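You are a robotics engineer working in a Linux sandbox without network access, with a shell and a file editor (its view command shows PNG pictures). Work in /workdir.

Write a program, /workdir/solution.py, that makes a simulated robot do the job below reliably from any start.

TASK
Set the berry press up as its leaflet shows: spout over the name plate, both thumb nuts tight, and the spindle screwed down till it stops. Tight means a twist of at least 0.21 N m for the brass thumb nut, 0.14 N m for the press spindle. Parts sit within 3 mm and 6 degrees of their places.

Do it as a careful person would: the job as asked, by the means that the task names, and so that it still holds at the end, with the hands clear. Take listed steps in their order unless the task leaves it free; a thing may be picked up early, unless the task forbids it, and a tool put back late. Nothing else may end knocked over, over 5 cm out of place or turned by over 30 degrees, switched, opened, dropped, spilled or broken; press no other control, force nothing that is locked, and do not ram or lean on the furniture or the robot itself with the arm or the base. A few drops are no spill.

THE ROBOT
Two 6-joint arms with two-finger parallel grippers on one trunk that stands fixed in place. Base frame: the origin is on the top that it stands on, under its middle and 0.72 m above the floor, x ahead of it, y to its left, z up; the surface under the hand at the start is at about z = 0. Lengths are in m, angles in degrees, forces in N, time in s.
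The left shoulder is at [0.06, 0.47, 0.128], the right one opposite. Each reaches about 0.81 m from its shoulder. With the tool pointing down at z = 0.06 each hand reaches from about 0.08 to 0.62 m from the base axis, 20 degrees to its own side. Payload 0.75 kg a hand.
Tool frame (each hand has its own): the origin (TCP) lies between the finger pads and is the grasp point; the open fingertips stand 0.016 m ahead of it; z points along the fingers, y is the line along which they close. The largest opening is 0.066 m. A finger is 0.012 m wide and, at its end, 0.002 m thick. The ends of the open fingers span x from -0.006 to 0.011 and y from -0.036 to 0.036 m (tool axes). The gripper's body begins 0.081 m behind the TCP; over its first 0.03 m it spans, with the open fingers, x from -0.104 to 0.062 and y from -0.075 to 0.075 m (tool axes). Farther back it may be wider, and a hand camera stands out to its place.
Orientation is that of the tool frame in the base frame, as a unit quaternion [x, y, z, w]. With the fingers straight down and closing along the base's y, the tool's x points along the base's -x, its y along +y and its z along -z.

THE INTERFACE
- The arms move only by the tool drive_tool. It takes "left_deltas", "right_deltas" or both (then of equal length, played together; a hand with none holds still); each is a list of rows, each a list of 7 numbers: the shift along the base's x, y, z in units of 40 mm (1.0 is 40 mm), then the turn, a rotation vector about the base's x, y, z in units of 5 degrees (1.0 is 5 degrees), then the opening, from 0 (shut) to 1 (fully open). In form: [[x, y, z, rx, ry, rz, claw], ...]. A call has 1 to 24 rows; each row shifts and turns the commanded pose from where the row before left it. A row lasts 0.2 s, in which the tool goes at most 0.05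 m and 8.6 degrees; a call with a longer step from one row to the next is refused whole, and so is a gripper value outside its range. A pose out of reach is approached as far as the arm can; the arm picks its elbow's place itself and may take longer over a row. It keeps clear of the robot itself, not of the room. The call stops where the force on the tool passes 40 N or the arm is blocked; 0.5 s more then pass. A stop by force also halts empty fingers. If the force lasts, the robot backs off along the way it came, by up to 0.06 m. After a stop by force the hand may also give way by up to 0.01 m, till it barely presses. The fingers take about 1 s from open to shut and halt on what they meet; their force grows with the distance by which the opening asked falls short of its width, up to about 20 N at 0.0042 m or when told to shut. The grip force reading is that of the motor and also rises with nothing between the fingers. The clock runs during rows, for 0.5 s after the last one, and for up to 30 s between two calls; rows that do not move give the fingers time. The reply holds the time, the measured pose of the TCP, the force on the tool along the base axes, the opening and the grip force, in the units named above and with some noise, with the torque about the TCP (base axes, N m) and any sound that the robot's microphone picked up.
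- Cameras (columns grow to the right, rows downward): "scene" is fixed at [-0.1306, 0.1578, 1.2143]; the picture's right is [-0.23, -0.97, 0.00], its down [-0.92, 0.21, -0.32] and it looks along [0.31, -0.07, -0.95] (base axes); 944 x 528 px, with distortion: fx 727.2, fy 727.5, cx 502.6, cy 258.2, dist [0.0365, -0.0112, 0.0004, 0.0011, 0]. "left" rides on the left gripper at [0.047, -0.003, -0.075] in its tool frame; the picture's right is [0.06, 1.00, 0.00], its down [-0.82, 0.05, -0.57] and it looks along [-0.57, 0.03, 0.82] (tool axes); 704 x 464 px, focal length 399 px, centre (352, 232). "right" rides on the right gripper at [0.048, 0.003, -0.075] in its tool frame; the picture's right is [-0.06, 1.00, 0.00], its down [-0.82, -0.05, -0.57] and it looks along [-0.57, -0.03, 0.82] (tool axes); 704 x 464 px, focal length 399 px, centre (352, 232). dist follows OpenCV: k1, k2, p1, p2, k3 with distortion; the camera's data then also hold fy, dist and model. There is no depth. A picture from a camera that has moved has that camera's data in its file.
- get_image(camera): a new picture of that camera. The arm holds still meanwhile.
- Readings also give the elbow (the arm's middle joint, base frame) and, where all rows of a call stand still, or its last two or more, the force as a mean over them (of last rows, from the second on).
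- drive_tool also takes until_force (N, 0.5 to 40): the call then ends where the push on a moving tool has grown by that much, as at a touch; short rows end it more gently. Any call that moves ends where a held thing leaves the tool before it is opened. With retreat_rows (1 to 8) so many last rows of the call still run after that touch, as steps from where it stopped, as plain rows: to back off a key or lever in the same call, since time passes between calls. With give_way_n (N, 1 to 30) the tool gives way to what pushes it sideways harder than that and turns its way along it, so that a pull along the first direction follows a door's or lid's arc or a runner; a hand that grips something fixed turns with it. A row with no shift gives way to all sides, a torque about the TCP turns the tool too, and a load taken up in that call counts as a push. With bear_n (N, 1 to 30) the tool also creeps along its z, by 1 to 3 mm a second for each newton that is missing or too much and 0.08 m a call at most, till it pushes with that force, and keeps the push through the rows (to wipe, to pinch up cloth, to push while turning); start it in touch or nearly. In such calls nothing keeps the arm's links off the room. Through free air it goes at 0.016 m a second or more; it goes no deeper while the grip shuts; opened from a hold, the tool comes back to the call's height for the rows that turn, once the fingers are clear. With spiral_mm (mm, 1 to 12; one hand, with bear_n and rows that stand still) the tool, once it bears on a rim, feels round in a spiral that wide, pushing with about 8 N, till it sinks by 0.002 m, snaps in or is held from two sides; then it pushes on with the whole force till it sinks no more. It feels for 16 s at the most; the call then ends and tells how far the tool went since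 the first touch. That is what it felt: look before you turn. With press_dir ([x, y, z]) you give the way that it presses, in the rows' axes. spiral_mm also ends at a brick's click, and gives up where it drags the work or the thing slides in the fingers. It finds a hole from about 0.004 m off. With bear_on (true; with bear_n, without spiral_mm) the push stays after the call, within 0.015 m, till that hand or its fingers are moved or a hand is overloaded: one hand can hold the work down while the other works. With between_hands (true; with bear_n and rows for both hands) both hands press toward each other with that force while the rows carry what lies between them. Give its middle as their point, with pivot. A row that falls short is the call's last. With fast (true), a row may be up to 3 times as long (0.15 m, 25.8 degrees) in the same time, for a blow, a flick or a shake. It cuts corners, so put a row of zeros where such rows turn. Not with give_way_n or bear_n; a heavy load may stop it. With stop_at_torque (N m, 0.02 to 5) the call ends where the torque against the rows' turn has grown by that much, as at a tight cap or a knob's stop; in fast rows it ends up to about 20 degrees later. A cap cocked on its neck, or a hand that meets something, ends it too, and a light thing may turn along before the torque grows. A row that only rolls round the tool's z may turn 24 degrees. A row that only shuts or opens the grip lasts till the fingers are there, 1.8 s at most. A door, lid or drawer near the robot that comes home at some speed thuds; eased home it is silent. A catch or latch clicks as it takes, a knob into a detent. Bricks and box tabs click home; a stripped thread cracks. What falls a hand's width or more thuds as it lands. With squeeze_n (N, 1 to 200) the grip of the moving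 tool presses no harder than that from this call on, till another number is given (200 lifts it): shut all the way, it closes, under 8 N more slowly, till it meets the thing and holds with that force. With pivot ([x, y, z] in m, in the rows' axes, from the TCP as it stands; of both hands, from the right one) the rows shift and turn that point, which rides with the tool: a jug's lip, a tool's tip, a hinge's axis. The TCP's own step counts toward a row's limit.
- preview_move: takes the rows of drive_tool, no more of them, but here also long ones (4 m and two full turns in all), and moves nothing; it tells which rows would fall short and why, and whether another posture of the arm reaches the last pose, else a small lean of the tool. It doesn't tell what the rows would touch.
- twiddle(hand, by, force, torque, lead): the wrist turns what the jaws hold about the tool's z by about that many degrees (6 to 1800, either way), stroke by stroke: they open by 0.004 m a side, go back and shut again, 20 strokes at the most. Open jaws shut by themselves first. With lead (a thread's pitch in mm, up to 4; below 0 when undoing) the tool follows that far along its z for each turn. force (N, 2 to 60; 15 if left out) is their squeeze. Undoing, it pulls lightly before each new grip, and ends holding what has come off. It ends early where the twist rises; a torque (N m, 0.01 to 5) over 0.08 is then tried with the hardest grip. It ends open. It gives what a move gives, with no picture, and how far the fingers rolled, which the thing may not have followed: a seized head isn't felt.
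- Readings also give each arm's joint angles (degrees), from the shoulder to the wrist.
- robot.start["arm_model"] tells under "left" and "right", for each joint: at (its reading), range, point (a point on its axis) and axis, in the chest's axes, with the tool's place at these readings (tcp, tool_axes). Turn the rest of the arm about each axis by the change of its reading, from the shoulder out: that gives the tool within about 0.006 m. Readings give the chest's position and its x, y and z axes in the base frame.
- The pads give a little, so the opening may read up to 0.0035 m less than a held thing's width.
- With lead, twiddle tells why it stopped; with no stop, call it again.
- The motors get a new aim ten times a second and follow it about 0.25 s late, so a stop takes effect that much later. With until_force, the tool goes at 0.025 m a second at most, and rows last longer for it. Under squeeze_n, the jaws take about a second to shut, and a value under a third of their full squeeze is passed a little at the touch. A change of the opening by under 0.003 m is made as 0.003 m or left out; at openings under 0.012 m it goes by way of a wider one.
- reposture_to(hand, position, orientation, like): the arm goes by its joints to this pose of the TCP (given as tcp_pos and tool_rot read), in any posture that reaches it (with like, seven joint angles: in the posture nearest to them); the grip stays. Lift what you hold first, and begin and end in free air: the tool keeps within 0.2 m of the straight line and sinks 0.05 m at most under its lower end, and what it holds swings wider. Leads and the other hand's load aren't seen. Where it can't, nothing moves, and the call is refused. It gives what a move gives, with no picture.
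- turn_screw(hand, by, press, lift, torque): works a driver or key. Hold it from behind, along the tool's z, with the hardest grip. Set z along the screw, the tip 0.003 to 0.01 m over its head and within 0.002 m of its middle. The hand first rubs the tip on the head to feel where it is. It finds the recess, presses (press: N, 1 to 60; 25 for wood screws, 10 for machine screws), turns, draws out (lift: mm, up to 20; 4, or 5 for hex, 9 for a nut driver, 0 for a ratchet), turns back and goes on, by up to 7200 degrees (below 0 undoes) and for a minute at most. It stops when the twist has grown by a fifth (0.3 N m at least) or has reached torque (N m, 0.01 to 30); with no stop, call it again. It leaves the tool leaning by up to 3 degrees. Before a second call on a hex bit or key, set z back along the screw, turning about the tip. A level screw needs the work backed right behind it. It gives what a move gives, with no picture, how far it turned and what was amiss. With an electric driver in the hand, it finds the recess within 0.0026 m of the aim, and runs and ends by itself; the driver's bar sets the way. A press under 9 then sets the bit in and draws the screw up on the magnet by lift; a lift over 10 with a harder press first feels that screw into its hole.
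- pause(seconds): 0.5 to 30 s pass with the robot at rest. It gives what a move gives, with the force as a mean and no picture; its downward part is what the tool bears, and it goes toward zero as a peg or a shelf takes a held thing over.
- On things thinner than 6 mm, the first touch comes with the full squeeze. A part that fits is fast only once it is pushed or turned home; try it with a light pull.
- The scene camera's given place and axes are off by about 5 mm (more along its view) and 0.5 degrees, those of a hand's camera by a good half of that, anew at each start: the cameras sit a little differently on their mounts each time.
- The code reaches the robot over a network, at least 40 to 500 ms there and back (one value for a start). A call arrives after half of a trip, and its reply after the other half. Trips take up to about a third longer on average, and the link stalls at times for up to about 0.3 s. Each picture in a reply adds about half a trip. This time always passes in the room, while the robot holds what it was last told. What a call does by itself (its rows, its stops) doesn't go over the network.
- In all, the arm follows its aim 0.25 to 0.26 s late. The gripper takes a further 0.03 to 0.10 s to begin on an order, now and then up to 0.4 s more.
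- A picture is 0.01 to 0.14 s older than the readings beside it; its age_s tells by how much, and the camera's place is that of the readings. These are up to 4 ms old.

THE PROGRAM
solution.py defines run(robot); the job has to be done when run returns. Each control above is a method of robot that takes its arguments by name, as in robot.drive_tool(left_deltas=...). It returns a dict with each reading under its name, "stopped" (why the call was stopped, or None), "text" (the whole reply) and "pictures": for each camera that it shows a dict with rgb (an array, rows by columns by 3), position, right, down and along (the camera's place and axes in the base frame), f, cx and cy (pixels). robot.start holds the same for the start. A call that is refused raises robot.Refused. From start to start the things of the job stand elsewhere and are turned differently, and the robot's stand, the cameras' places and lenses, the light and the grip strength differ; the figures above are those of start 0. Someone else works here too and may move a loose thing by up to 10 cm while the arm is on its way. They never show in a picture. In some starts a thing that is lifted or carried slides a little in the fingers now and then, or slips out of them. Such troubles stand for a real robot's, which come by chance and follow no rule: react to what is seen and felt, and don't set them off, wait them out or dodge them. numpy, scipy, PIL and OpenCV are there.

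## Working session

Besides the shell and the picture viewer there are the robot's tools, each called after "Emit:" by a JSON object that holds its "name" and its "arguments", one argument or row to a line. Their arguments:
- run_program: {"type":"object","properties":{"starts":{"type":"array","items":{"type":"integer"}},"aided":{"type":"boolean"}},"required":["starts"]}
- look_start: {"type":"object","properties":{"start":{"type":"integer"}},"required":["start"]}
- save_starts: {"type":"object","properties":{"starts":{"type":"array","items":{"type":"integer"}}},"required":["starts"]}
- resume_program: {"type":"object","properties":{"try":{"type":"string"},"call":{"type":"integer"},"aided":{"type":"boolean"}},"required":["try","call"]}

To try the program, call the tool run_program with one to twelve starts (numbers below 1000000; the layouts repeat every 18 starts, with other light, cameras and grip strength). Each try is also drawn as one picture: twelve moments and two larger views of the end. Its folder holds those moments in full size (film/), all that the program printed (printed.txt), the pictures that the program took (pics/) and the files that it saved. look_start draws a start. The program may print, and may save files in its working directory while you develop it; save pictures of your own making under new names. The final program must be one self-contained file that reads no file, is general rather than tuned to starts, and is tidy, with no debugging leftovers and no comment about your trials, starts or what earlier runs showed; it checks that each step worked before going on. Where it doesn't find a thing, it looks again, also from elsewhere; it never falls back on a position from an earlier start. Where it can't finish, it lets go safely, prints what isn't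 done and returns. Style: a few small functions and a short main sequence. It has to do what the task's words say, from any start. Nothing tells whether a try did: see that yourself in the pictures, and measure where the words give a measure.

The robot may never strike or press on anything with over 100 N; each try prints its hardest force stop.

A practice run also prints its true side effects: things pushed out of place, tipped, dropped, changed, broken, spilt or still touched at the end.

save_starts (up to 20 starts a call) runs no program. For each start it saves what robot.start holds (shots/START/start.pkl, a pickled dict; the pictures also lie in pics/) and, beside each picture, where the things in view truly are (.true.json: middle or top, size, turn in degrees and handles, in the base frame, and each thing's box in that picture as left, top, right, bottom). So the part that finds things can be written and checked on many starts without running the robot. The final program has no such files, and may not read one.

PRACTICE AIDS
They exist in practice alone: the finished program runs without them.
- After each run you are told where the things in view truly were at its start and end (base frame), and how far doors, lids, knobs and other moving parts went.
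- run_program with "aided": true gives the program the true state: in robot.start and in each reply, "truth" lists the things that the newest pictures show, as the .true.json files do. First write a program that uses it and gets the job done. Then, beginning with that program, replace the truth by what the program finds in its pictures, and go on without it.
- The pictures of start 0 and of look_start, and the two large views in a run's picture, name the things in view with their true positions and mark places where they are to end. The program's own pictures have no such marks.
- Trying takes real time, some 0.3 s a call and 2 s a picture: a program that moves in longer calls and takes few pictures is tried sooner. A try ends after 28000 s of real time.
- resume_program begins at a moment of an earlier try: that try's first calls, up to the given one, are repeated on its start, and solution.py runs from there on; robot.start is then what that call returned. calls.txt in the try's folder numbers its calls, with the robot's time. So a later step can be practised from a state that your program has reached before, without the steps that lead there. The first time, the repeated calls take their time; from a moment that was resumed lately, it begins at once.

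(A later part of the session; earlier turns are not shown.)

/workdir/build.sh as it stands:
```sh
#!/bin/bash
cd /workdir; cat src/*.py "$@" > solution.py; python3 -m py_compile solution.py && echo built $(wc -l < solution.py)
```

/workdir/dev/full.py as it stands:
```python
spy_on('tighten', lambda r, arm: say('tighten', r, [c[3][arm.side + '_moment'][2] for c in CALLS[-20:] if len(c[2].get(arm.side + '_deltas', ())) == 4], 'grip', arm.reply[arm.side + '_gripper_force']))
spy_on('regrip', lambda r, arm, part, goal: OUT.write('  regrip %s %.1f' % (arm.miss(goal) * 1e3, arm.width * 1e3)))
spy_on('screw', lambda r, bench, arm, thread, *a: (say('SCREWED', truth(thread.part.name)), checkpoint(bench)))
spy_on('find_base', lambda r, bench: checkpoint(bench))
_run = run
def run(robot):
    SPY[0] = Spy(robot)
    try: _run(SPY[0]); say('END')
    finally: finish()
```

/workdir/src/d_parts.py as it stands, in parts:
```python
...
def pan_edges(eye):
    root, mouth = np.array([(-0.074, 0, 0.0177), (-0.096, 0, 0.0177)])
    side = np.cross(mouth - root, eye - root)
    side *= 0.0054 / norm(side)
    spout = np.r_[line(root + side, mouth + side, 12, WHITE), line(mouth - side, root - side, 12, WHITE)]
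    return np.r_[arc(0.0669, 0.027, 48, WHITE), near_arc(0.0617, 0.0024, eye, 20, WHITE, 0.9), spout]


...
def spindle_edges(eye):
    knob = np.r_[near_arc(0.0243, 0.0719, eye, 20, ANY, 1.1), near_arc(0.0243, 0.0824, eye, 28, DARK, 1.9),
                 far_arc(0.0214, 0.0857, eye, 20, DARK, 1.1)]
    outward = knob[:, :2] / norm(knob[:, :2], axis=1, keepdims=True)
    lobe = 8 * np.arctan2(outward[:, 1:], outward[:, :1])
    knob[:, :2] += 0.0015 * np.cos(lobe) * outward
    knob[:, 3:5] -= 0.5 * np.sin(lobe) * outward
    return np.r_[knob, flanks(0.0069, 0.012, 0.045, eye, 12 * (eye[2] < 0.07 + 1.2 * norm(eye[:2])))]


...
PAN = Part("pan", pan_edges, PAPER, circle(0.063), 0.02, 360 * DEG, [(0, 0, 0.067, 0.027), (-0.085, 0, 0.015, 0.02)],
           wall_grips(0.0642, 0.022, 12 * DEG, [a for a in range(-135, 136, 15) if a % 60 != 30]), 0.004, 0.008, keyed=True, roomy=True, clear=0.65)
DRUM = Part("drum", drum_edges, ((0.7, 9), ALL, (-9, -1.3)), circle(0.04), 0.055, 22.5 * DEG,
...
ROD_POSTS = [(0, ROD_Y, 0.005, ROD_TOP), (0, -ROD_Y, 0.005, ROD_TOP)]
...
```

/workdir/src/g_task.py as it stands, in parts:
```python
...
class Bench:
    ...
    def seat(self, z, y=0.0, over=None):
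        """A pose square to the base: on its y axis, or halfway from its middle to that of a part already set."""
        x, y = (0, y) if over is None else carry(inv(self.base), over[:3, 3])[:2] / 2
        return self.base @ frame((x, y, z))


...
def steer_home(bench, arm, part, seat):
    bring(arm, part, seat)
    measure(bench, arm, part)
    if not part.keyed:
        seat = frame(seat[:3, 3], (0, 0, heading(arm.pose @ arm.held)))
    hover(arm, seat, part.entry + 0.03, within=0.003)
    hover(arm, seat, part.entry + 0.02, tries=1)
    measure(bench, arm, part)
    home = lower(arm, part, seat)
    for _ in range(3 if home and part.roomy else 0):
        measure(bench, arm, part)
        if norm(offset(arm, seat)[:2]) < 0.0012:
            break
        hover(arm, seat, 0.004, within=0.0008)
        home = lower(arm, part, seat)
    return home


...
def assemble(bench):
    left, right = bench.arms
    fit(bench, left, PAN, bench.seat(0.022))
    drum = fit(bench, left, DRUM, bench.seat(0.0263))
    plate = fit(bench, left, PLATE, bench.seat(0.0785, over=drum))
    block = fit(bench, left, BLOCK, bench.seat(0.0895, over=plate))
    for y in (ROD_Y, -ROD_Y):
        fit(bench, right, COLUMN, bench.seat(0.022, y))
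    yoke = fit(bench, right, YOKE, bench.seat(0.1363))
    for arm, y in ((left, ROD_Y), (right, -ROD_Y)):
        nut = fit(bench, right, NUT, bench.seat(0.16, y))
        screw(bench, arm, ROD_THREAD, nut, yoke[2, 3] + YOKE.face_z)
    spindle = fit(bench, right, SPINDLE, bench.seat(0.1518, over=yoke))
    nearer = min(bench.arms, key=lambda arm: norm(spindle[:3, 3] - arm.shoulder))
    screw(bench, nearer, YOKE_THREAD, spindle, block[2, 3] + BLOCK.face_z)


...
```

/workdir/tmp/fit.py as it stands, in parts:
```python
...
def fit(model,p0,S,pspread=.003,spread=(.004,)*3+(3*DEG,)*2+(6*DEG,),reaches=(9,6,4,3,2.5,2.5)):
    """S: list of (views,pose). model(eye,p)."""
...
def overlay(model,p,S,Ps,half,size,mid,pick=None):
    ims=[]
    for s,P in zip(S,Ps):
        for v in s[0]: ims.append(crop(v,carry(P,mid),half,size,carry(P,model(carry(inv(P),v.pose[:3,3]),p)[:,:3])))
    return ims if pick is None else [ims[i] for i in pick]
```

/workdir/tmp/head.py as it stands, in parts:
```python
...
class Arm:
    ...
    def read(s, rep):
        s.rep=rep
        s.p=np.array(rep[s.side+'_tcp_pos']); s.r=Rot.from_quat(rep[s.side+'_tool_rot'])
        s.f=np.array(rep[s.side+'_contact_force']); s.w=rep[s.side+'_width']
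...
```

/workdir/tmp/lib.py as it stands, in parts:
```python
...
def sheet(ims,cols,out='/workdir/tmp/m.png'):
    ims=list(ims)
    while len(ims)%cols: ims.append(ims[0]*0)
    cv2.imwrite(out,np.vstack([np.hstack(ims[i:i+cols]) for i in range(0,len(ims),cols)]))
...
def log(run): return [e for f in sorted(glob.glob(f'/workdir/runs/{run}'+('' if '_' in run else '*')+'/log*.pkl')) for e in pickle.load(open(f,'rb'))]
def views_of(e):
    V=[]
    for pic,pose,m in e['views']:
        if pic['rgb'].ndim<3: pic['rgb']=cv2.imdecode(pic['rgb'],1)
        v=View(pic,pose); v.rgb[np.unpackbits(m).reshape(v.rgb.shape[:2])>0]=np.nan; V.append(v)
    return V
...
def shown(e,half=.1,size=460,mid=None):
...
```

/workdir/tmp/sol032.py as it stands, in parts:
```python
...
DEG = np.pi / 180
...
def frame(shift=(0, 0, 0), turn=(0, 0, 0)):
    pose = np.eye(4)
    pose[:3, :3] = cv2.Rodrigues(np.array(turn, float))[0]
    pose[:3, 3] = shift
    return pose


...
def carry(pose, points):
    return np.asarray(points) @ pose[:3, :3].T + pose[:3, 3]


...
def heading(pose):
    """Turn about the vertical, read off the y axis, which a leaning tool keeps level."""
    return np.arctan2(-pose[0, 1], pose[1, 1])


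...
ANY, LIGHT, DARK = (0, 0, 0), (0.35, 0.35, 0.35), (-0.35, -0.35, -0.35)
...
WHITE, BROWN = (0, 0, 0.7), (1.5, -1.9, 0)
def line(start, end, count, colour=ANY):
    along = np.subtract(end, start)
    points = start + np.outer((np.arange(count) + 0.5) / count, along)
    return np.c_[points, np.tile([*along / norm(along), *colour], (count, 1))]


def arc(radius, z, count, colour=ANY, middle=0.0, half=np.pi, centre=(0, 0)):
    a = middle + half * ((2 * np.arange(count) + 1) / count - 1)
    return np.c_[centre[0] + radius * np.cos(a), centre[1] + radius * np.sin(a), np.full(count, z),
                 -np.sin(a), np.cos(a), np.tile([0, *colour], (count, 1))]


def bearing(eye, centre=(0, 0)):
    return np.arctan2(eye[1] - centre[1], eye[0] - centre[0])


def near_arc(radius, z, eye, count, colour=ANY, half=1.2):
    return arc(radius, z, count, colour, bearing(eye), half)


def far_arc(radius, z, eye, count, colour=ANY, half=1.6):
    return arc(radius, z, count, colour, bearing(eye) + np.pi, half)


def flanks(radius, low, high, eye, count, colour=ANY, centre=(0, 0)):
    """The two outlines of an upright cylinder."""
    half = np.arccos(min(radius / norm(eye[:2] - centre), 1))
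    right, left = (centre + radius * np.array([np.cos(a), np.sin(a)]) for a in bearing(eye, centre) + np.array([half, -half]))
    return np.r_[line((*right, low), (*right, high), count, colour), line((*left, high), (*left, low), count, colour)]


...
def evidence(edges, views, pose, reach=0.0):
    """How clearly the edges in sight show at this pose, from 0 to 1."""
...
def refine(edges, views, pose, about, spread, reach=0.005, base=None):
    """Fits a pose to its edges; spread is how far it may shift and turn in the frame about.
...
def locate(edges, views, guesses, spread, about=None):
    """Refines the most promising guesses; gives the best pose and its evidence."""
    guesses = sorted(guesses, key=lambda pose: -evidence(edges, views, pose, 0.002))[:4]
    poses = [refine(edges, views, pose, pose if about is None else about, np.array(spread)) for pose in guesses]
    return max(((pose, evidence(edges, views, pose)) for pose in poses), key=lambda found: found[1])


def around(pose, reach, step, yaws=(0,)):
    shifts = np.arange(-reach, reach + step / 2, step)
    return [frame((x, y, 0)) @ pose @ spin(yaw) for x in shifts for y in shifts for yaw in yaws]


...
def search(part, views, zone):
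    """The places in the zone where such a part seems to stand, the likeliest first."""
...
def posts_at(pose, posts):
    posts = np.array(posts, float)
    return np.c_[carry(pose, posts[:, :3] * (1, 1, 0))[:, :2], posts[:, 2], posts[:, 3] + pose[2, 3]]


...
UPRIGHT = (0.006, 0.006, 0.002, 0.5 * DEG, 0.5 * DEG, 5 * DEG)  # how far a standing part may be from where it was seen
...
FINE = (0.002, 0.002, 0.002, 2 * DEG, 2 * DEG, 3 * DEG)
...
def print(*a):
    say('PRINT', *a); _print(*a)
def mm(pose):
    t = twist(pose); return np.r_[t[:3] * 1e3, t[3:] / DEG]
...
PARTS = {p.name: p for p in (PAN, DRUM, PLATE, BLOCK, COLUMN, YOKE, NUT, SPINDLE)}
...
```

View /workdir/tmp/m.png

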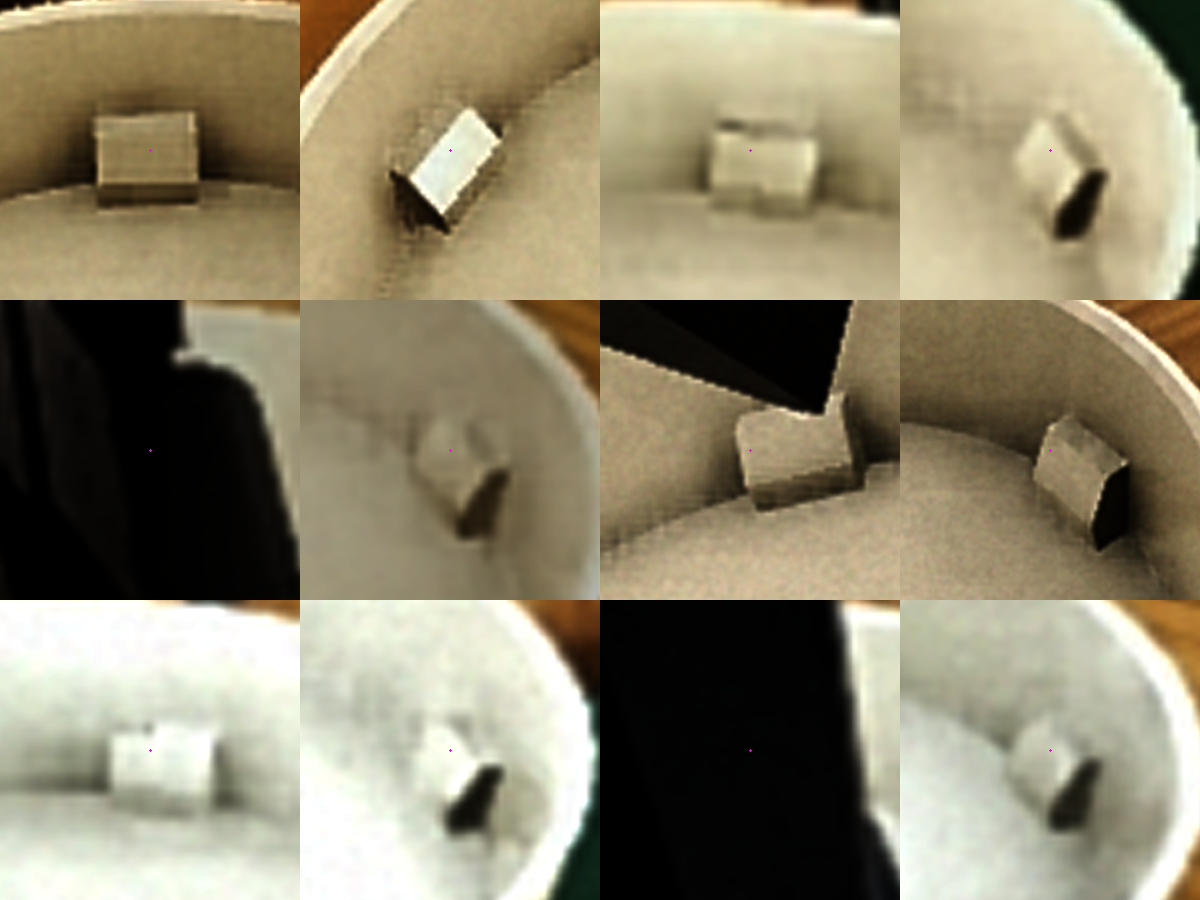

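```bash
cd /workdir && python3 - <<'E'
def sub(f,a,b,n=1):
    s=open(f).read(); assert s.count(a)==n,(f,a,s.count(a)); open(f,'w').write(s.replace(a,b))
sub('src/d_parts.py','''    return np.r_[arc(0.0669, 0.027, 48, WHITE), near_arc(0.0617, 0.0024, eye, 20, WHITE, 0.9), spout]
''','''    lugs = [line(*carry(lug, [(0.054, side * 0.006, 0.0093), (0.0578, side * 0.006, 0.0135)][::-side]), 3, np.multiply(1.5, LIGHT))
            for lug in map(spin, np.arange(30, 360, 60) * DEG) if lug[:2, 0] @ eye[:2] < 0.6 * eye[2] for side in (-1, 1)]
    return np.vstack([arc(0.0669, 0.027, 48, WHITE), near_arc(0.0617, 0.0024, eye, 20, WHITE, 0.9), spout, *lugs])
''')
sub('src/d_parts.py',"[a for a in range(-135, 136, 15) if a % 60 != 30]","[a + b for a in range(-120, 121, 60) for b in (-11, 0, 11)]")
E
cat > tmp/t28.py <<'E'
exec(open('/workdir/tmp/fit.py').read())
np.set_printoptions(precision=1)
name=sys.argv[1]; part=PARTS[name]
for run in sys.argv[2:]:
  for i,e in enumerate(log(run)):
    if e['part']!=name or e['tag']=='survey': continue
    V=views_of(e)
    if e['tag']!='gauge':
        p,c=locate(part.edges,V,around(e['pose'],.003,.003),UPRIGHT); print(i,e['tag'],mm(inv(e['pose'])@p),round(c,2)); continue
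    base=e['base']
    for v in V: v.posts=posts_at(base,ROD_POSTS)
    p,_=locate(part.edges,V,around(e['pose'],0,1,np.arange(-3,4)*min(part.period/7,6*DEG)),FINE)
    p=refine(part.edges,V,p,p,np.array(FINE),.003,base)
    print(i,mm(inv(base)@e['pose']),'->',mm(inv(base)@p),round(evidence(part.edges,V,p),2))
E
python3 tmp/t28.py pan 032_start8 032_start3 | sed 's/  */ /g'
```

```text
1 close [ 0.5 -0.2 -0.7 -0.4 -0.3 0.3] 0.92
2 pre [ 1. -0.6 -0.7 0.1 -0.3 1. ] 0.87
3 [ 0.3 -5.5 184. -2. 2.5 -17.7] -> [ 0.5 -5.2 184.1 -1.5 3. 0.5] 0.87
4 [ 1.4 -0.3 49. -0.5 -0.6 18. ] -> [ 1.4 -0.4 49.1 -0.4 -0.6 17.8] 0.88
5 [-0.8 1. 22.8 0.2 0.7 -6.1] -> [-0.8 1.3 22.7 0.4 0.5 1. ] 0.93
6 [ 1.3 -0.7 23. 0.4 -0.2 7. ] -> [ 1.3 -0.7 23.1 0.4 -0.3 6.3] 0.92
7 [ 1. 1.2 22. 0.3 -0.8 -7. ] -> [ 1.1 1.2 22.1 0.3 -0.8 -1.1] 0.92
8 [-1.1 0.5 22. 0.3 0.1 7.6] -> [-0.6 0.5 22. 0.4 -0.3 6.1] 0.95
9 pre [-0.2 -1.1 -0.7 -0.1 0.3 -2.4] 0.85
10 [ 0.9 1.4 22.2 0.2 -0.1 6.6] -> [ 1. 1.2 22.3 0.2 -0.5 5.9] 0.94
11 pre [-0. -1.2 -0.9 -0.4 0.4 -1.6] 0.8
12 [ 3. -6.2 187.4 1.8 -2.3 4.6] -> [ 3.7 -6.1 187.2 1.9 -2.7 3.9] 0.87
13 [-1. 2. 48.5 -0.2 0.3 -0.3] -> [-0.7 1.7 48.9 -0.2 -0.1 -0.9] 0.95
14 [-0. -0.5 23.6 -0.1 -0. 0.3] -> [ 0.3 -0.8 23.9 -0.1 -0.4 -0.2] 0.95
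15 [-0.2 -0.5 22.2 0.2 -0.1 0.4] -> [-0. -0.8 22.3 0.1 -0.5 -0.3] 0.95
1 close [-0. -0.2 -0.1 0. -0.2 -4.6] 0.92
2 pre [ 1.2 -0.7 -1. 0.2 -0.4 -4.2] 0.85
3 [ 4.3 -3.9 190.8 -1. 2.1 -9. ] -> [ 4.8 -3.8 190.7 -1. 2.1 -9.7] 0.82
4 [-1.9 -0.9 49.6 -0.2 -0. -0.1] -> [-1.6 -0.8 49.6 -0.3 -0.2 -0.6] 0.91
5 [ 1.2 2. 22.5 0.2 -0.8 -0.4] -> [ 1.3 2. 22.6 0.1 -0.9 -0.5] 0.93
6 [-0.9 -1.8 23.1 -0.2 0.6 0.8] -> [-0.8 -1.6 23. -0.2 0.4 0.4] 0.9
7 [-0.9 -2.7 23.3 -0.8 0.3 -0.5] -> [-0.7 -2.9 23.4 -0.9 0.1 -0.9] 0.93
8 [-0.2 1.7 21.7 0.2 -0.3 0.2] -> [ 0.5 1.7 21.6 0.3 -0.6 -0.5] 0.95
```

```bash
cd /workdir && cat > tmp/t29.py <<'E'
exec(open('/workdir/tmp/lib.py').read())
ims=[]
for run in ('032_start8','032_start12','032_start1'):
    ims+=shown(log(run)[-1],.05,420,.06)
sheet(ims,3)
E
python3 tmp/t29.py
```

```text
(no output)
```

View /workdir/tmp/m.png

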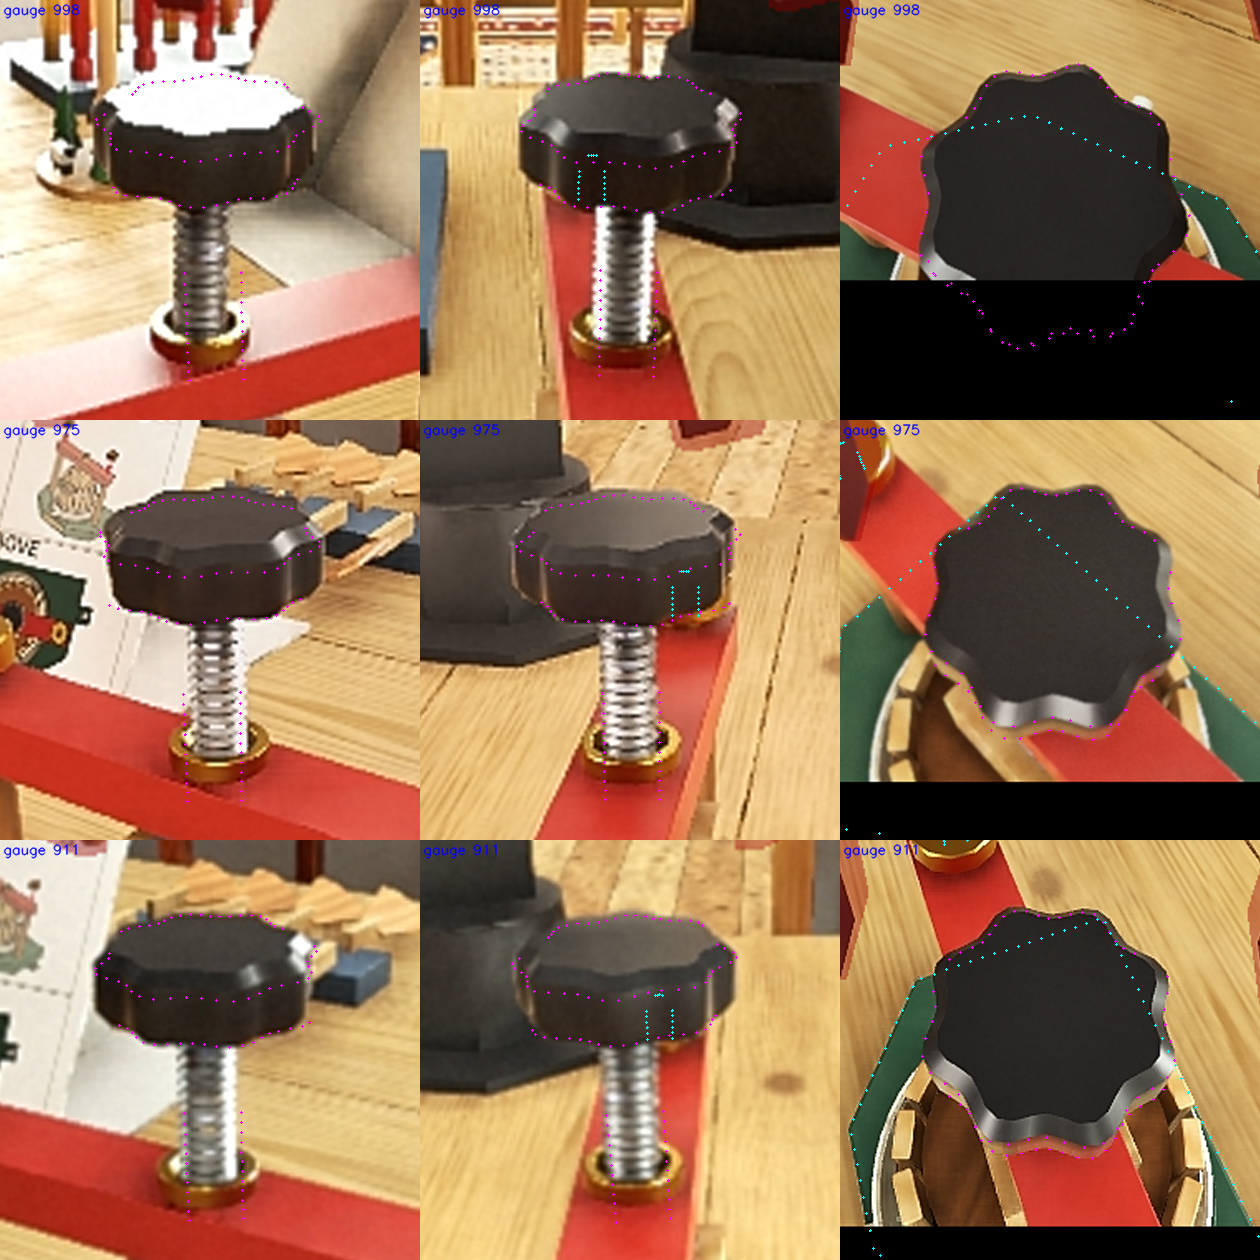

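```bash
cd /workdir && cat > tmp/t30.py <<'E'
import re,sys,glob
for d in sorted(glob.glob(f'/workdir/runs/{sys.argv[1]}_*')):
    out=''; prev=''
    for l in open(d+'/dev.txt'):
        if ' lower ' in l: out+=' '+l[l.rindex('('):].strip()
        m=re.search(r'gauge (\w+) .* at \[([^]]*)\]',l)
        if m and out and not out.endswith('\n'):
            v=[float(x) for x in m[2].split()]; out+=' [%.1f %.1f %.1f]'%tuple(v[:3])
        if ' plan ' in l and out and not out.endswith('\n'): out+=' AGAIN\n'
        if 'PLACED' in l:
            out+=' '+l.split()[3]+'\n'
            if 'block' in l: break
    print(d[-8:]); print(out,end='')
E
python3 tmp/t30.py 032
cat > tmp/t31.py <<'E'
exec(open('/workdir/tmp/fit.py').read())
def sp(eye,p):
    R,z0,z1,Rt,amp,rs=p
    knob = np.r_[near_arc(R, z0, eye, 20, DARK, 1.1), arc(R,z1,8,DARK,bearing(eye)+1.7,.3),arc(R,z1,8,DARK,bearing(eye)-1.7,.3),near_arc(R,z1,eye,14*(eye[2]>.15),DARK,1.3), far_arc(Rt, 0.0857, eye, 20, DARK, 1.1)]
    outward = knob[:, :2] / norm(knob[:, :2], axis=1, keepdims=True)
    lobe = 8 * np.arctan2(outward[:, 1:], outward[:, :1])
    knob[:, :2] += amp * np.cos(lobe) * outward
    knob[:, 3:5] -= 0.5 * np.sin(lobe) * outward
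    return np.r_[knob, flanks(rs, 0.036, 0.058, eye, 12 * (eye[2] < 0.07 + 1.2 * norm(eye[:2])))]
S=[];B=[]
for run in ('032_start8','032_start12','032_start1','032_start3'):
    G=[e for e in log(run) if e['part']=='spindle' and e['tag']=='gauge']
    for e in (G[2],G[-1]):
        P=inv(e['base'])@e['pose']; S.append((views_of(e),e['base']@frame((0,0,P[2,3]),(0,0,heading(P))))); B.append(e['base'])
p,Ps=fit(sp,[.0243,.0719,.0824,.0214,.0015,.0069],S,.002,spread=(.001,.001,.002,.01,.01,.05),reaches=(6,4,3,2.5,2.5))
np.set_printoptions(precision=1)
for P,b in zip(Ps,B): print(mm(inv(b)@P))
sheet(overlay(sp,p,S,Ps,.04,400,(0,0,.065),[0,1,2,3,9,10,11,16]),4)
E
python3 tmp/t31.py
```

```text
2_start1
 (1.1 0.6 0.4) [1.7 1.3 23.2] (-0.6 -1.2 1.7) [-0.8 -0.5 23.2] [-0.6 0.2 21.8] pan
 (0.2 0.3 -0.2) [0.8 -0.3 26.1] [0.7 -0.2 26.2] drum
 (0.7 0.5 -0.6) [1.9 -0.5 78.5] (0.7 0.3 0.3) [0.7 0.6 79.3] [0.9 -0.1 78.9] plate
 (-0.1 -0.2 0.6) [0.6 0.0 90.7] [1.2 0.1 89.3] block
_start12
 (-1.0 0.2 0.9) [-1.6 1.6 23.0] (-0.5 -0.8 0.4) [-1.4 1.1 23.5] (0.3 0.4 1.8) [1.6 1.1 22.7] (-1.2 0.6 1.2) [-1.4 0.4 22.3] pan
 (-0.8 -0.1 0.7) [-0.5 -1.0 26.2] [-0.2 -0.8 26.0] drum
 (-0.3 0.2 -0.2) [0.5 0.9 79.7] (0.9 -0.2 1.9) [0.6 -1.7 80.9] (1.0 -0.3 2.0) [0.4 -3.6 78.6] (0.3 0.1 1.1) [-0.2 -0.3 78.5] plate
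 (-0.5 -0.2 -0.4) [-0.4 0.8 90.6] [-0.3 1.4 88.8] block
2_start3
 (0.9 1.3 0.0) [1.2 2.0 22.5] (-0.6 -2.2 0.3) [-0.9 -1.8 23.1] (-0.7 -0.6 1.5) [-0.9 -2.7 23.3] (0.3 0.2 1.1) [-0.2 1.7 21.7] pan
 (-0.9 -0.8 -0.9) [0.0 -0.2 26.3] [0.6 -0.1 26.0] drum
 (0.1 0.0 -0.1) [0.1 -0.5 78.5] [0.5 -0.3 78.6] plate
 (-1.1 0.2 0.3) [-1.1 -0.1 89.1] (-0.9 0.3 0.3) [-1.5 -0.3 90.0] (0.9 1.4 0.9) [1.0 2.1 89.3] (0.0 0.1 1.9) [0.4 0.8 89.3] block
2_start8
 (0.1 0.4 0.2) [-0.8 1.0 22.8] (1.1 -0.2 0.5) [1.3 -0.7 23.0] (0.6 0.3 0.4) [1.0 1.2 22.0] (-0.4 0.8 -0.5) [-1.1 0.5 22.0] AGAIN
 (0.6 0.3 0.5) [-0.0 -0.5 23.6] [-0.2 -0.5 22.2] pan
 (-0.3 0.5 -0.1) [0.3 -0.6 26.6] [0.1 -0.7 26.5] drum
 (0.2 1.5 -0.5) [1.3 0.6 79.5] (-0.1 -0.7 1.0) [-0.1 -0.4 78.1] [0.2 -0.2 78.5] plate
 (0.1 -0.5 -0.1) [-0.1 0.3 89.1] [-0.2 0.8 89.3] block
dims [23.85 70.25 82.76 21.06  1.42  6.71] n 1400 inl 0.65
[ -0.5   0.1 153.3   0.2  -0.1  44.9]
[ -0.1  -0.4 129.6  -0.1   0.3  53.8]
[ -0.4   1.  152.7   1.1  -0.4  45. ]
[  0.6  -0.2 128.9  -0.4  -0.3  21. ]
[ -0.4  -0.6 152.8  -0.4   0.2  45.1]
[  0.5   0.3 129.4   0.1  -0.3  -0. ]
[  0.    3.  189.6   1.6  -1.4  45.2]
[ -1.3   0.  129.3   0.1   0.7  -0.8]
```

View /workdir/tmp/m.png

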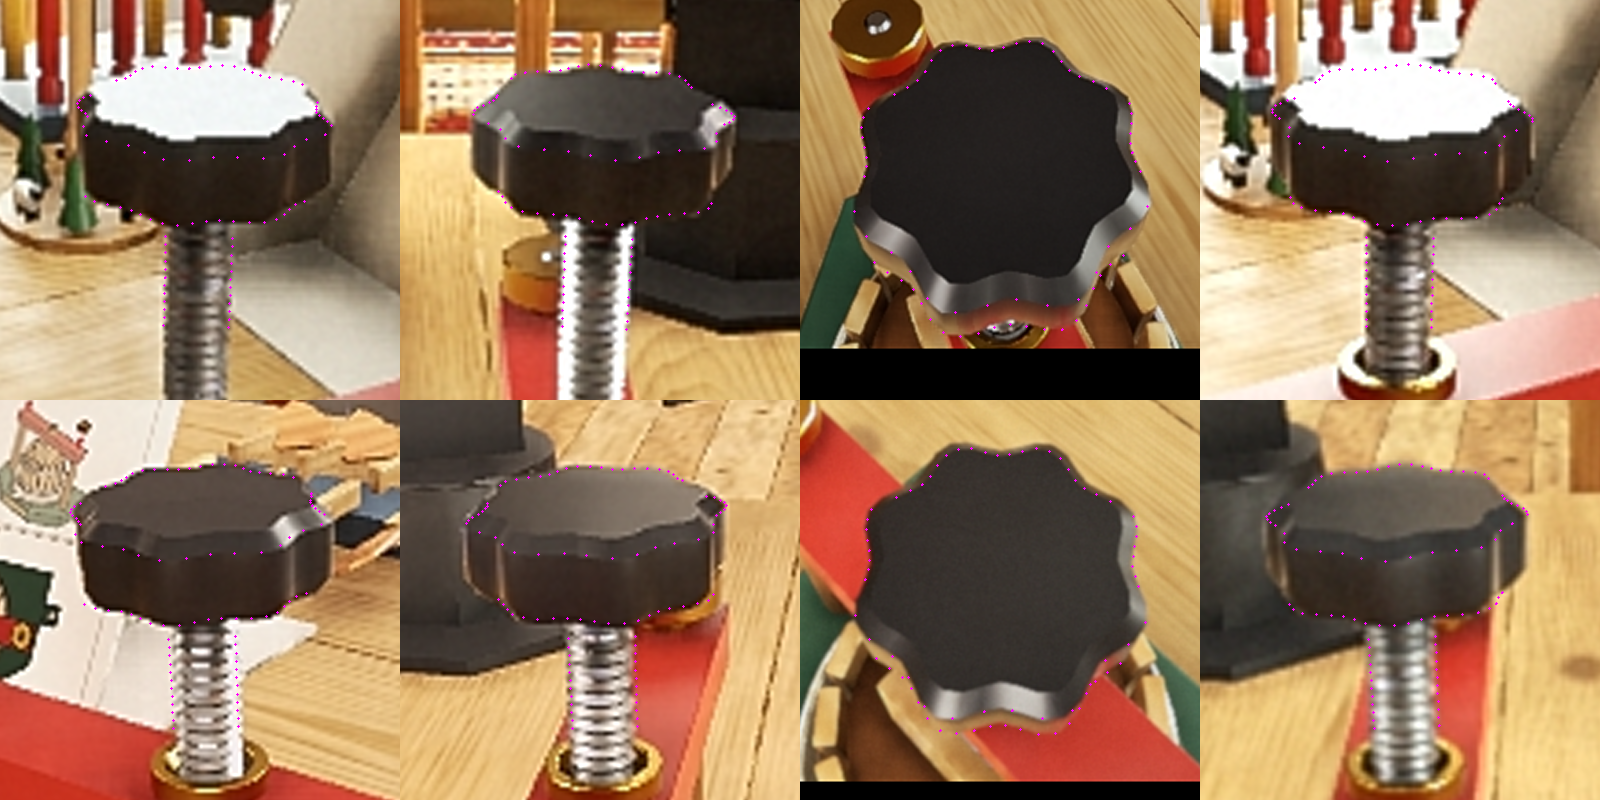

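```bash
cd /workdir && python3 - <<'E'
def sub(f,a,b,n=1):
    s=open(f).read(); assert s.count(a)==n,(f,a,s.count(a)); open(f,'w').write(s.replace(a,b))
sub('tmp/t31.py',"far_arc(Rt, 0.0857, eye, 20, DARK, 1.1)","far_arc(*((R,z1) if eye[2]>.1+norm(eye[:2]) else (Rt, 0.0857)), eye, 20, DARK, 1.1)")
sub('tmp/t31.py',"arc(R,z1,8,DARK,bearing(eye)+1.7,.3),arc(R,z1,8,DARK,bearing(eye)-1.7,.3),near_arc(R,z1,eye,14*(eye[2]>.15),DARK,1.3)","arc(R,z1,7,DARK,bearing(eye)+1.6,.35),arc(R,z1,7,DARK,bearing(eye)-1.6,.35)")
sub('tmp/t31.py',"print(mm(inv(b)@P))","print(mm(inv(b)@P))\nprint([round(evidence(lambda e:sp(e,p),s[0],P),2) for s,P in zip(S,Ps)])")
E
python3 tmp/t31.py
```

```text
dims [23.88 70.55 82.54 21.02  1.51  6.58] n 1266 inl 0.63
[ -0.5  -0.3 153.1  -0.2   0.2  44.7]
[  0.4  -0.6 129.6  -0.4  -0.1  54. ]
[  0.    0.6 152.5   0.6  -0.4  44.8]
[  0.9   0.2 128.8  -0.2  -0.5  21. ]
[ -0.5  -0.8 152.8  -0.7   0.6  44.5]
[  0.4   0.3 129.5   0.8  -0.4   0.1]
[ -0.2   2.4 189.3   1.   -1.   46.1]
[ -0.7  -0.9 128.9  -1.    1.    0.4]
[np.float64(0.69), np.float64(0.78), np.float64(0.75), np.float64(0.85), np.float64(0.78), np.float64(0.84), np.float64(0.79), np.float64(0.75)]
```

```bash
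cd /workdir && python3 - <<'E'
def sub(f,a,b,n=1):
    s=open(f).read(); assert s.count(a)==n,(f,a,s.count(a)); open(f,'w').write(s.replace(a,b))
d='src/d_parts.py'
sub(d,'''    knob = np.r_[near_arc(0.0243, 0.0719, eye, 20, ANY, 1.1), near_arc(0.0243, 0.0824, eye, 28, DARK, 1.9),
                 far_arc(0.0214, 0.0857, eye, 20, DARK, 1.1)]
''','''    steep = eye[2] > 0.1 + norm(eye[:2])
    knob = np.vstack([near_arc(0.0239, 0.0705, eye, 20, DARK, 1.1),
                      far_arc(*((0.0239, 0.0825) if steep else (0.021, 0.0857)), eye, 20, DARK, 1.1),
                      *(arc(0.0239, 0.0825, 7, DARK, bearing(eye) + side, 0.35) for side in (-1.6, 1.6))])
''')
sub(d,"flanks(0.0069, 0.012, 0.045, eye, 12 * (eye[2] < 0.07 + 1.2 * norm(eye[:2])))","flanks(0.0067, 0.014, 0.056, eye, 0 if steep else 16)")
sub(d,"0.004, 0.008, keyed=True, roomy=True, clear=0.65)","0.004, 0.008, keyed=True, clear=0.65)")
g='src/g_task.py'
sub(g,"range(3 if home and part.roomy else 0)","range(2 if home and part.roomy else 0)")
sub(g,"[:2]) < 0.0012:","[:2]) < 0.0016:")
sub(g,"bench.seat(0.1518, over=yoke)","bench.seat(0.1525)")
E
for s in 1 3 12 8; do sed 's/  */ /g' runs/032_start$s/dev.txt | awk '/PLACED block/{p=1} p&&/lower/{n++} p&&/PLACED/{printf "%s %d, ", $4, n; n=0}'; echo; done; sed 's/  */ /g' runs/032_start3/dev.txt | awk '/plan spindle/{p=1} p; /PLACED spindle/{exit}' | cut -c1-250; python3 tmp/t28.py spindle 032_start3 032_start8 031_start14| sed 's/  */ /g'
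```

```text
block 0, column 1, column 1, yoke 1, nut 1, nut 1, spindle 1, 
block 0, column 1, column 1, yoke 1, nut 1, nut 1, spindle 2, 
block 0, column 2, column 1, yoke 1, nut 1, nut 1, spindle 1, 
block 0, column 1, column 1, yoke 1, nut 1, nut 1, spindle 1, 
[845 1502s] plan spindle 0.27 tilt 8 yaws 27 65
[848 1506s] pre-grasp [-1.6 0.2 1.5 -0.1 0. 0.2] 0.83
[854 1515s] gripped 0.0462
[864 1533s] gauge spindle moved [ 2.1 1.8 -5.8 1.6 -3. 2.4] at [ 0.8 0.6 186.5 2.8 -1.7 47.3] 0.76
[871 1543s] gauge spindle moved [-0.3 -0.6 0.9 -0.6 0.3 -2.7] at [ -0.3 -0.5 173.8 -1. 0.7 44.7] 0.8
[881 1556s] lower (1.1 0.1 22.2) (0.8 -0.1 13.1) (-0.4 0.3 9.6) (0.3 0.0 5.5) (-0.8 0.6 4.1) (0.1 1.1 4.0) (0.2 1.1 4.0) (0.3 1.0 4.0) (0.5 1.0 3.9)
[891 1568s] gauge spindle moved [ 1.4 1.8 -7.3 0.7 -0.8 0.2] at [ 0.3 4.1 188.5 2. -1.5 45.5] 0.78
[898 1578s] gauge spindle moved [-0.8 -1. -1.1 -0.2 0.2 0.3] at [ -0.8 1.8 178.9 0.6 -0.8 45.6] 0.78
[904 1587s] lower (-0.0 -0.7 16.3) (-0.8 -1.0 11.8) (-0.8 0.2 6.5) (0.1 -0.2 3.6) (-0.5 1.1 1.2)
[915 1601s] gauge spindle moved [-1.4 -0.5 0.7 -0.9 1. -0.4] at [ -0.5 -1.1 152.5 -1.3 0.6 44.6] 0.7
[917 1609s] PLACED spindle [ -0.5 -1.1 152.5 -1.3 0.6 44.6] [([0.234, 0.001, 0.198], -47.0, 0)]
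67 close [ 0.3 -0.4 -0.3 0.1 0. 0.3] 0.88
68 pre [ 0.8 0.3 -0.9 0. 0.3 -0.1] 0.87
69 [ 0.8 0.6 186.5 2.8 -1.7 47.3] -> [ 0.9 -0.4 186.1 1.3 -1.8 44.6] 0.83
70 [ -0.3 -0.5 173.8 -1. 0.7 44.7] -> [ -0.7 -0.4 173.7 -0.7 0.8 45.3] 0.84
71 [ 0.3 4.1 188.5 2. -1.5 45.5] -> [ -0.1 4.9 189. 2.8 -2.4 46.4] 0.81
72 [ -0.8 1.8 178.9 0.6 -0.8 45.6] -> [ -0.7 2.3 178.8 1.4 -1.2 45.1] 0.83
73 [ -0.5 -1.1 152.5 -1.3 0.6 44.6] -> [ -1.2 0.3 153. 0.4 0.5 45.2] 0.77
74 pre [ 1.2 0.3 -2.3 -0.1 0. 0.2] 0.75
75 [ 0.5 -1.7 129.5 -2. -0.8 13.3] -> [ 1.5 -0.6 129.7 -0.9 -1. 13.3] 0.78
76 pre [ 0.9 0.2 -2.2 -0. 0.2 0.2] 0.75
77 [ -0.6 0.5 128.1 -0. 0.2 -1.9] -> [ -1.8 0.6 128.6 0.3 1.5 -0.2] 0.74
73 close [ 0.6 0.2 -0.6 0. 0.2 0.6] 0.9
74 pre [ 1.1 0.2 0.2 -0. 0.1 -0.1] 0.78
75 [ -4.8 2.4 191.1 -0.1 -0. 44.8] -> [ -4.5 2. 191.3 -0.5 -0.2 44.5] 0.77
76 [ 1.5 0.1 180.5 -0.1 0.4 44.7] -> [ 1.9 0.2 180.8 0.1 -0.1 45.2] 0.77
77 [ -0.2 -1.2 152.2 -1. 0.4 44.7] -> [ -0.1 -0.7 152.9 -0.2 -0. 44.9] 0.71
78 pre [ 1.2 0.3 -2.7 0. 0.1 0.1] 0.78
79 [ -2.9 -4.2 128.9 -1.9 2.4 53.7] -> [ 0.4 -1. 129.3 -0.6 -0.1 54.2] 0.77
67 close [ 0.4 -0.8 -1.1 0.2 0.1 0.2] 0.88
68 pre [ 0.1 -0. 0.1 -0.1 0.2 -0.7] 0.82
69 [ -0.7 0.5 195. -0.7 0.3 44.1] -> [ -0.9 0.8 195.4 -0.6 0.4 44.9] 0.82
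70 [ -0.8 -0.7 179.8 0.5 -0. 44.6] -> [ -0.7 -0.2 180.3 0.9 -0.4 45.2] 0.8
71 [ -0.5 -1.5 152. -0.9 0.2 44.6] -> [ -0.7 -0.6 152.5 0.2 -0.1 44.6] 0.77
72 pre [ 2.9 -1.2 -2.7 -0.2 0. -2.2] 0.54
```

```bash
cd /workdir && cat > tmp/slides.py <<'E'
import re,sys,glob,numpy as np
for d in sorted(glob.glob(f'/workdir/runs/{sys.argv[1]}_*')):
    L=[re.sub(r'  regrip \[[^]]*\] [0-9.]+','',l) for l in open(d+'/dev.txt')]; out=[]; low=[]; n=0; lows=[]
    for i,l in enumerate(L):
        m=re.search(r'\[(\d+) .*gauge (\w+) moved \[([^]]*)\].*\] ([\d.]+)',l)
        if m:
            v=np.array([float(x) for x in m[3].split()]); ins=i+1<len(L) and re.search('PLACED|SCREWED|plan|survey|pre-',L[i+1])
            if not ins and (np.linalg.norm(v[:3])>4.5 or np.linalg.norm(v[3:])>3.5): out.append(f'{m[1]} {m[2]} '+' '.join('%.0f'%x for x in v))
            if float(m[4])<.62: low.append(f'{m[1]} {m[2]} {m[4]}')
        n+=' lower ' in l
        if 'PLACED' in l: lows.append(n); n=0
    print(d.split('_')[-1],'lowers',lows,'| slides:','; '.join(out),'| low:','; '.join(low))
E
python3 tmp/slides.py 031; python3 tmp/slides.py 032;  sed 's/  */ /g' runs/032_start12/dev.txt | awk '/plan column/{p=1} p; /PLACED column/{exit}' | cut -c1-250; ./build.sh dev/dev.py dev/full.py
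```

```text
start1 lowers [1, 1] | slides: 101 pan 2 -2 -5 0 -3 4; 270 plate -7 1 -6 1 -1 -0; 319 plate -9 1 -4 2 1 -0 | low: 247 plate 0.61; 346 plate 0.59
start12 lowers [1, 1] | slides: 68 pan 3 -2 -1 1 -4 3 | low: 
start14 lowers [1, 2, 2, 1, 1, 1, 1, 1, 1, 1] | slides: 69 pan 2 -2 -3 1 -4 2; 126 drum -1 -5 3 -0 0 5; 284 plate -5 0 -3 2 -1 0 | low: 265 plate 0.55; 311 plate 0.54
start3 lowers [1, 2] | slides: 70 pan 2 -5 0 -1 2 -1; 126 drum 1 3 -0 -1 -1 -8; 278 plate -8 1 -5 1 2 -0 | low: 258 plate 0.58
start1 lowers [2, 1, 2, 1, 1, 1, 1, 1, 1, 1] | slides: 556 nut -0 -1 -1 0 -0 -5; 681 nut 0 -0 0 -0 0 -10 | low: 233 plate 0.57; 243 plate 0.56
start12 lowers [4, 1, 4, 1, 2, 1, 1, 1, 1, 1] | slides: 68 pan 3 -5 -2 1 -3 6; 637 nut 2 -0 0 0 -3 -13; 644 nut -1 0 -1 -0 -0 -5 | low: 277 plate 0.58; 290 plate 0.59
start3 lowers [4, 1, 1, 4, 1, 1, 1, 1, 1, 2] | slides: 71 pan 5 -8 -1 -2 2 -9; 582 nut -0 -1 0 -1 -0 13; 589 nut -0 0 -0 0 0 -12; 864 spindle 2 2 -6 2 -3 2; 891 spindle 1 2 -7 1 -1 0 | low: 
start8 lowers [5, 1, 2, 1, 1, 1, 1, 1, 1, 1] | slides: 68 pan 1 -4 -1 -3 2 -18; 75 pan 0 -0 -2 -0 -0 18; 86 pan -0 1 1 0 1 -6; 96 pan 0 -0 0 0 0 7; 105 pan 0 1 -1 1 -0 -7; 162 pan 4 -5 -5 2 -2 4; 779 nut -0 -1 1 -0 0 14; 786 nut -0 0 -0 1 -0 -13 | low: 315 plate 0.61; 323 plate 0.6
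[388 517s] plan column 2.12 tilt 45 yaws -30 31
[391 523s] pre-grasp [-1.1 -0.1 -0. -0.1 0.2 0. ] 0.84
[397 530s] gripped 0.0187
[407 545s] gauge column moved [ 0.3 0.1 -0.9 -0.2 0.4 0.1] at [ -1.8 88.4 197.6 0. 0.2 30.1] 0.92
[414 553s] gauge column moved [-0.1 -0.2 0.4 -0.2 -0.1 0. ] at [ -1.7 89.3 186.6 0.1 -0.1 30. ] 0.92
[424 562s] lower (0.3 0.0 156.7) (-0.1 -0.6 150.8) (-0.1 -0.7 150.8) (0.7 0.5 149.8) (0.9 1.6 147.9) (2.6 0.9 147.3) (2.0 0.7 147.1) (1.7 0.8 147.2) (2.7 0.7 147.1)
[434 572s] gauge column moved [-0.7 1.2 -0.2 0.5 0.4 0. ] at [ -0.6 89.8 195.4 0.8 0.3 30. ] 0.92
[441 580s] gauge column moved [-0.5 -0.2 -0.1 0.1 0.4 -0. ] at [ -0.3 87.5 188.7 -0.3 0.2 30. ] 0.92
[462 601s] lower (-0.5 -0.0 155.8) (0.3 0.2 149.7) (-0.7 1.0 146.6) (-0.4 -0.1 137.6) (-0.1 -0.5 140.0) (0.1 0.5 139.7) (1.8 1.1 134.8) (1.9 1.5 134.4) (1.4 0.9 129.1) (-0.9 1.3 121.9) (-2.1 0.1 108.0) (-1.4 -0.1 93.0) (0.7 0.4 79.2) (0.7 0.3 67.9) (
[473 613s] gauge column moved [-0.5 -1.3 -0.4 -0.3 0.5 0. ] at [ 0.2 86.6 21.6 -0.4 0.4 30. ] 0.86
[476 622s] PLACED column [ 0.2 86.6 21.6 -0.4 0.4 30. ] [([0.25, 0.098, 0.08], -23.0, 0)]
built 1308
```

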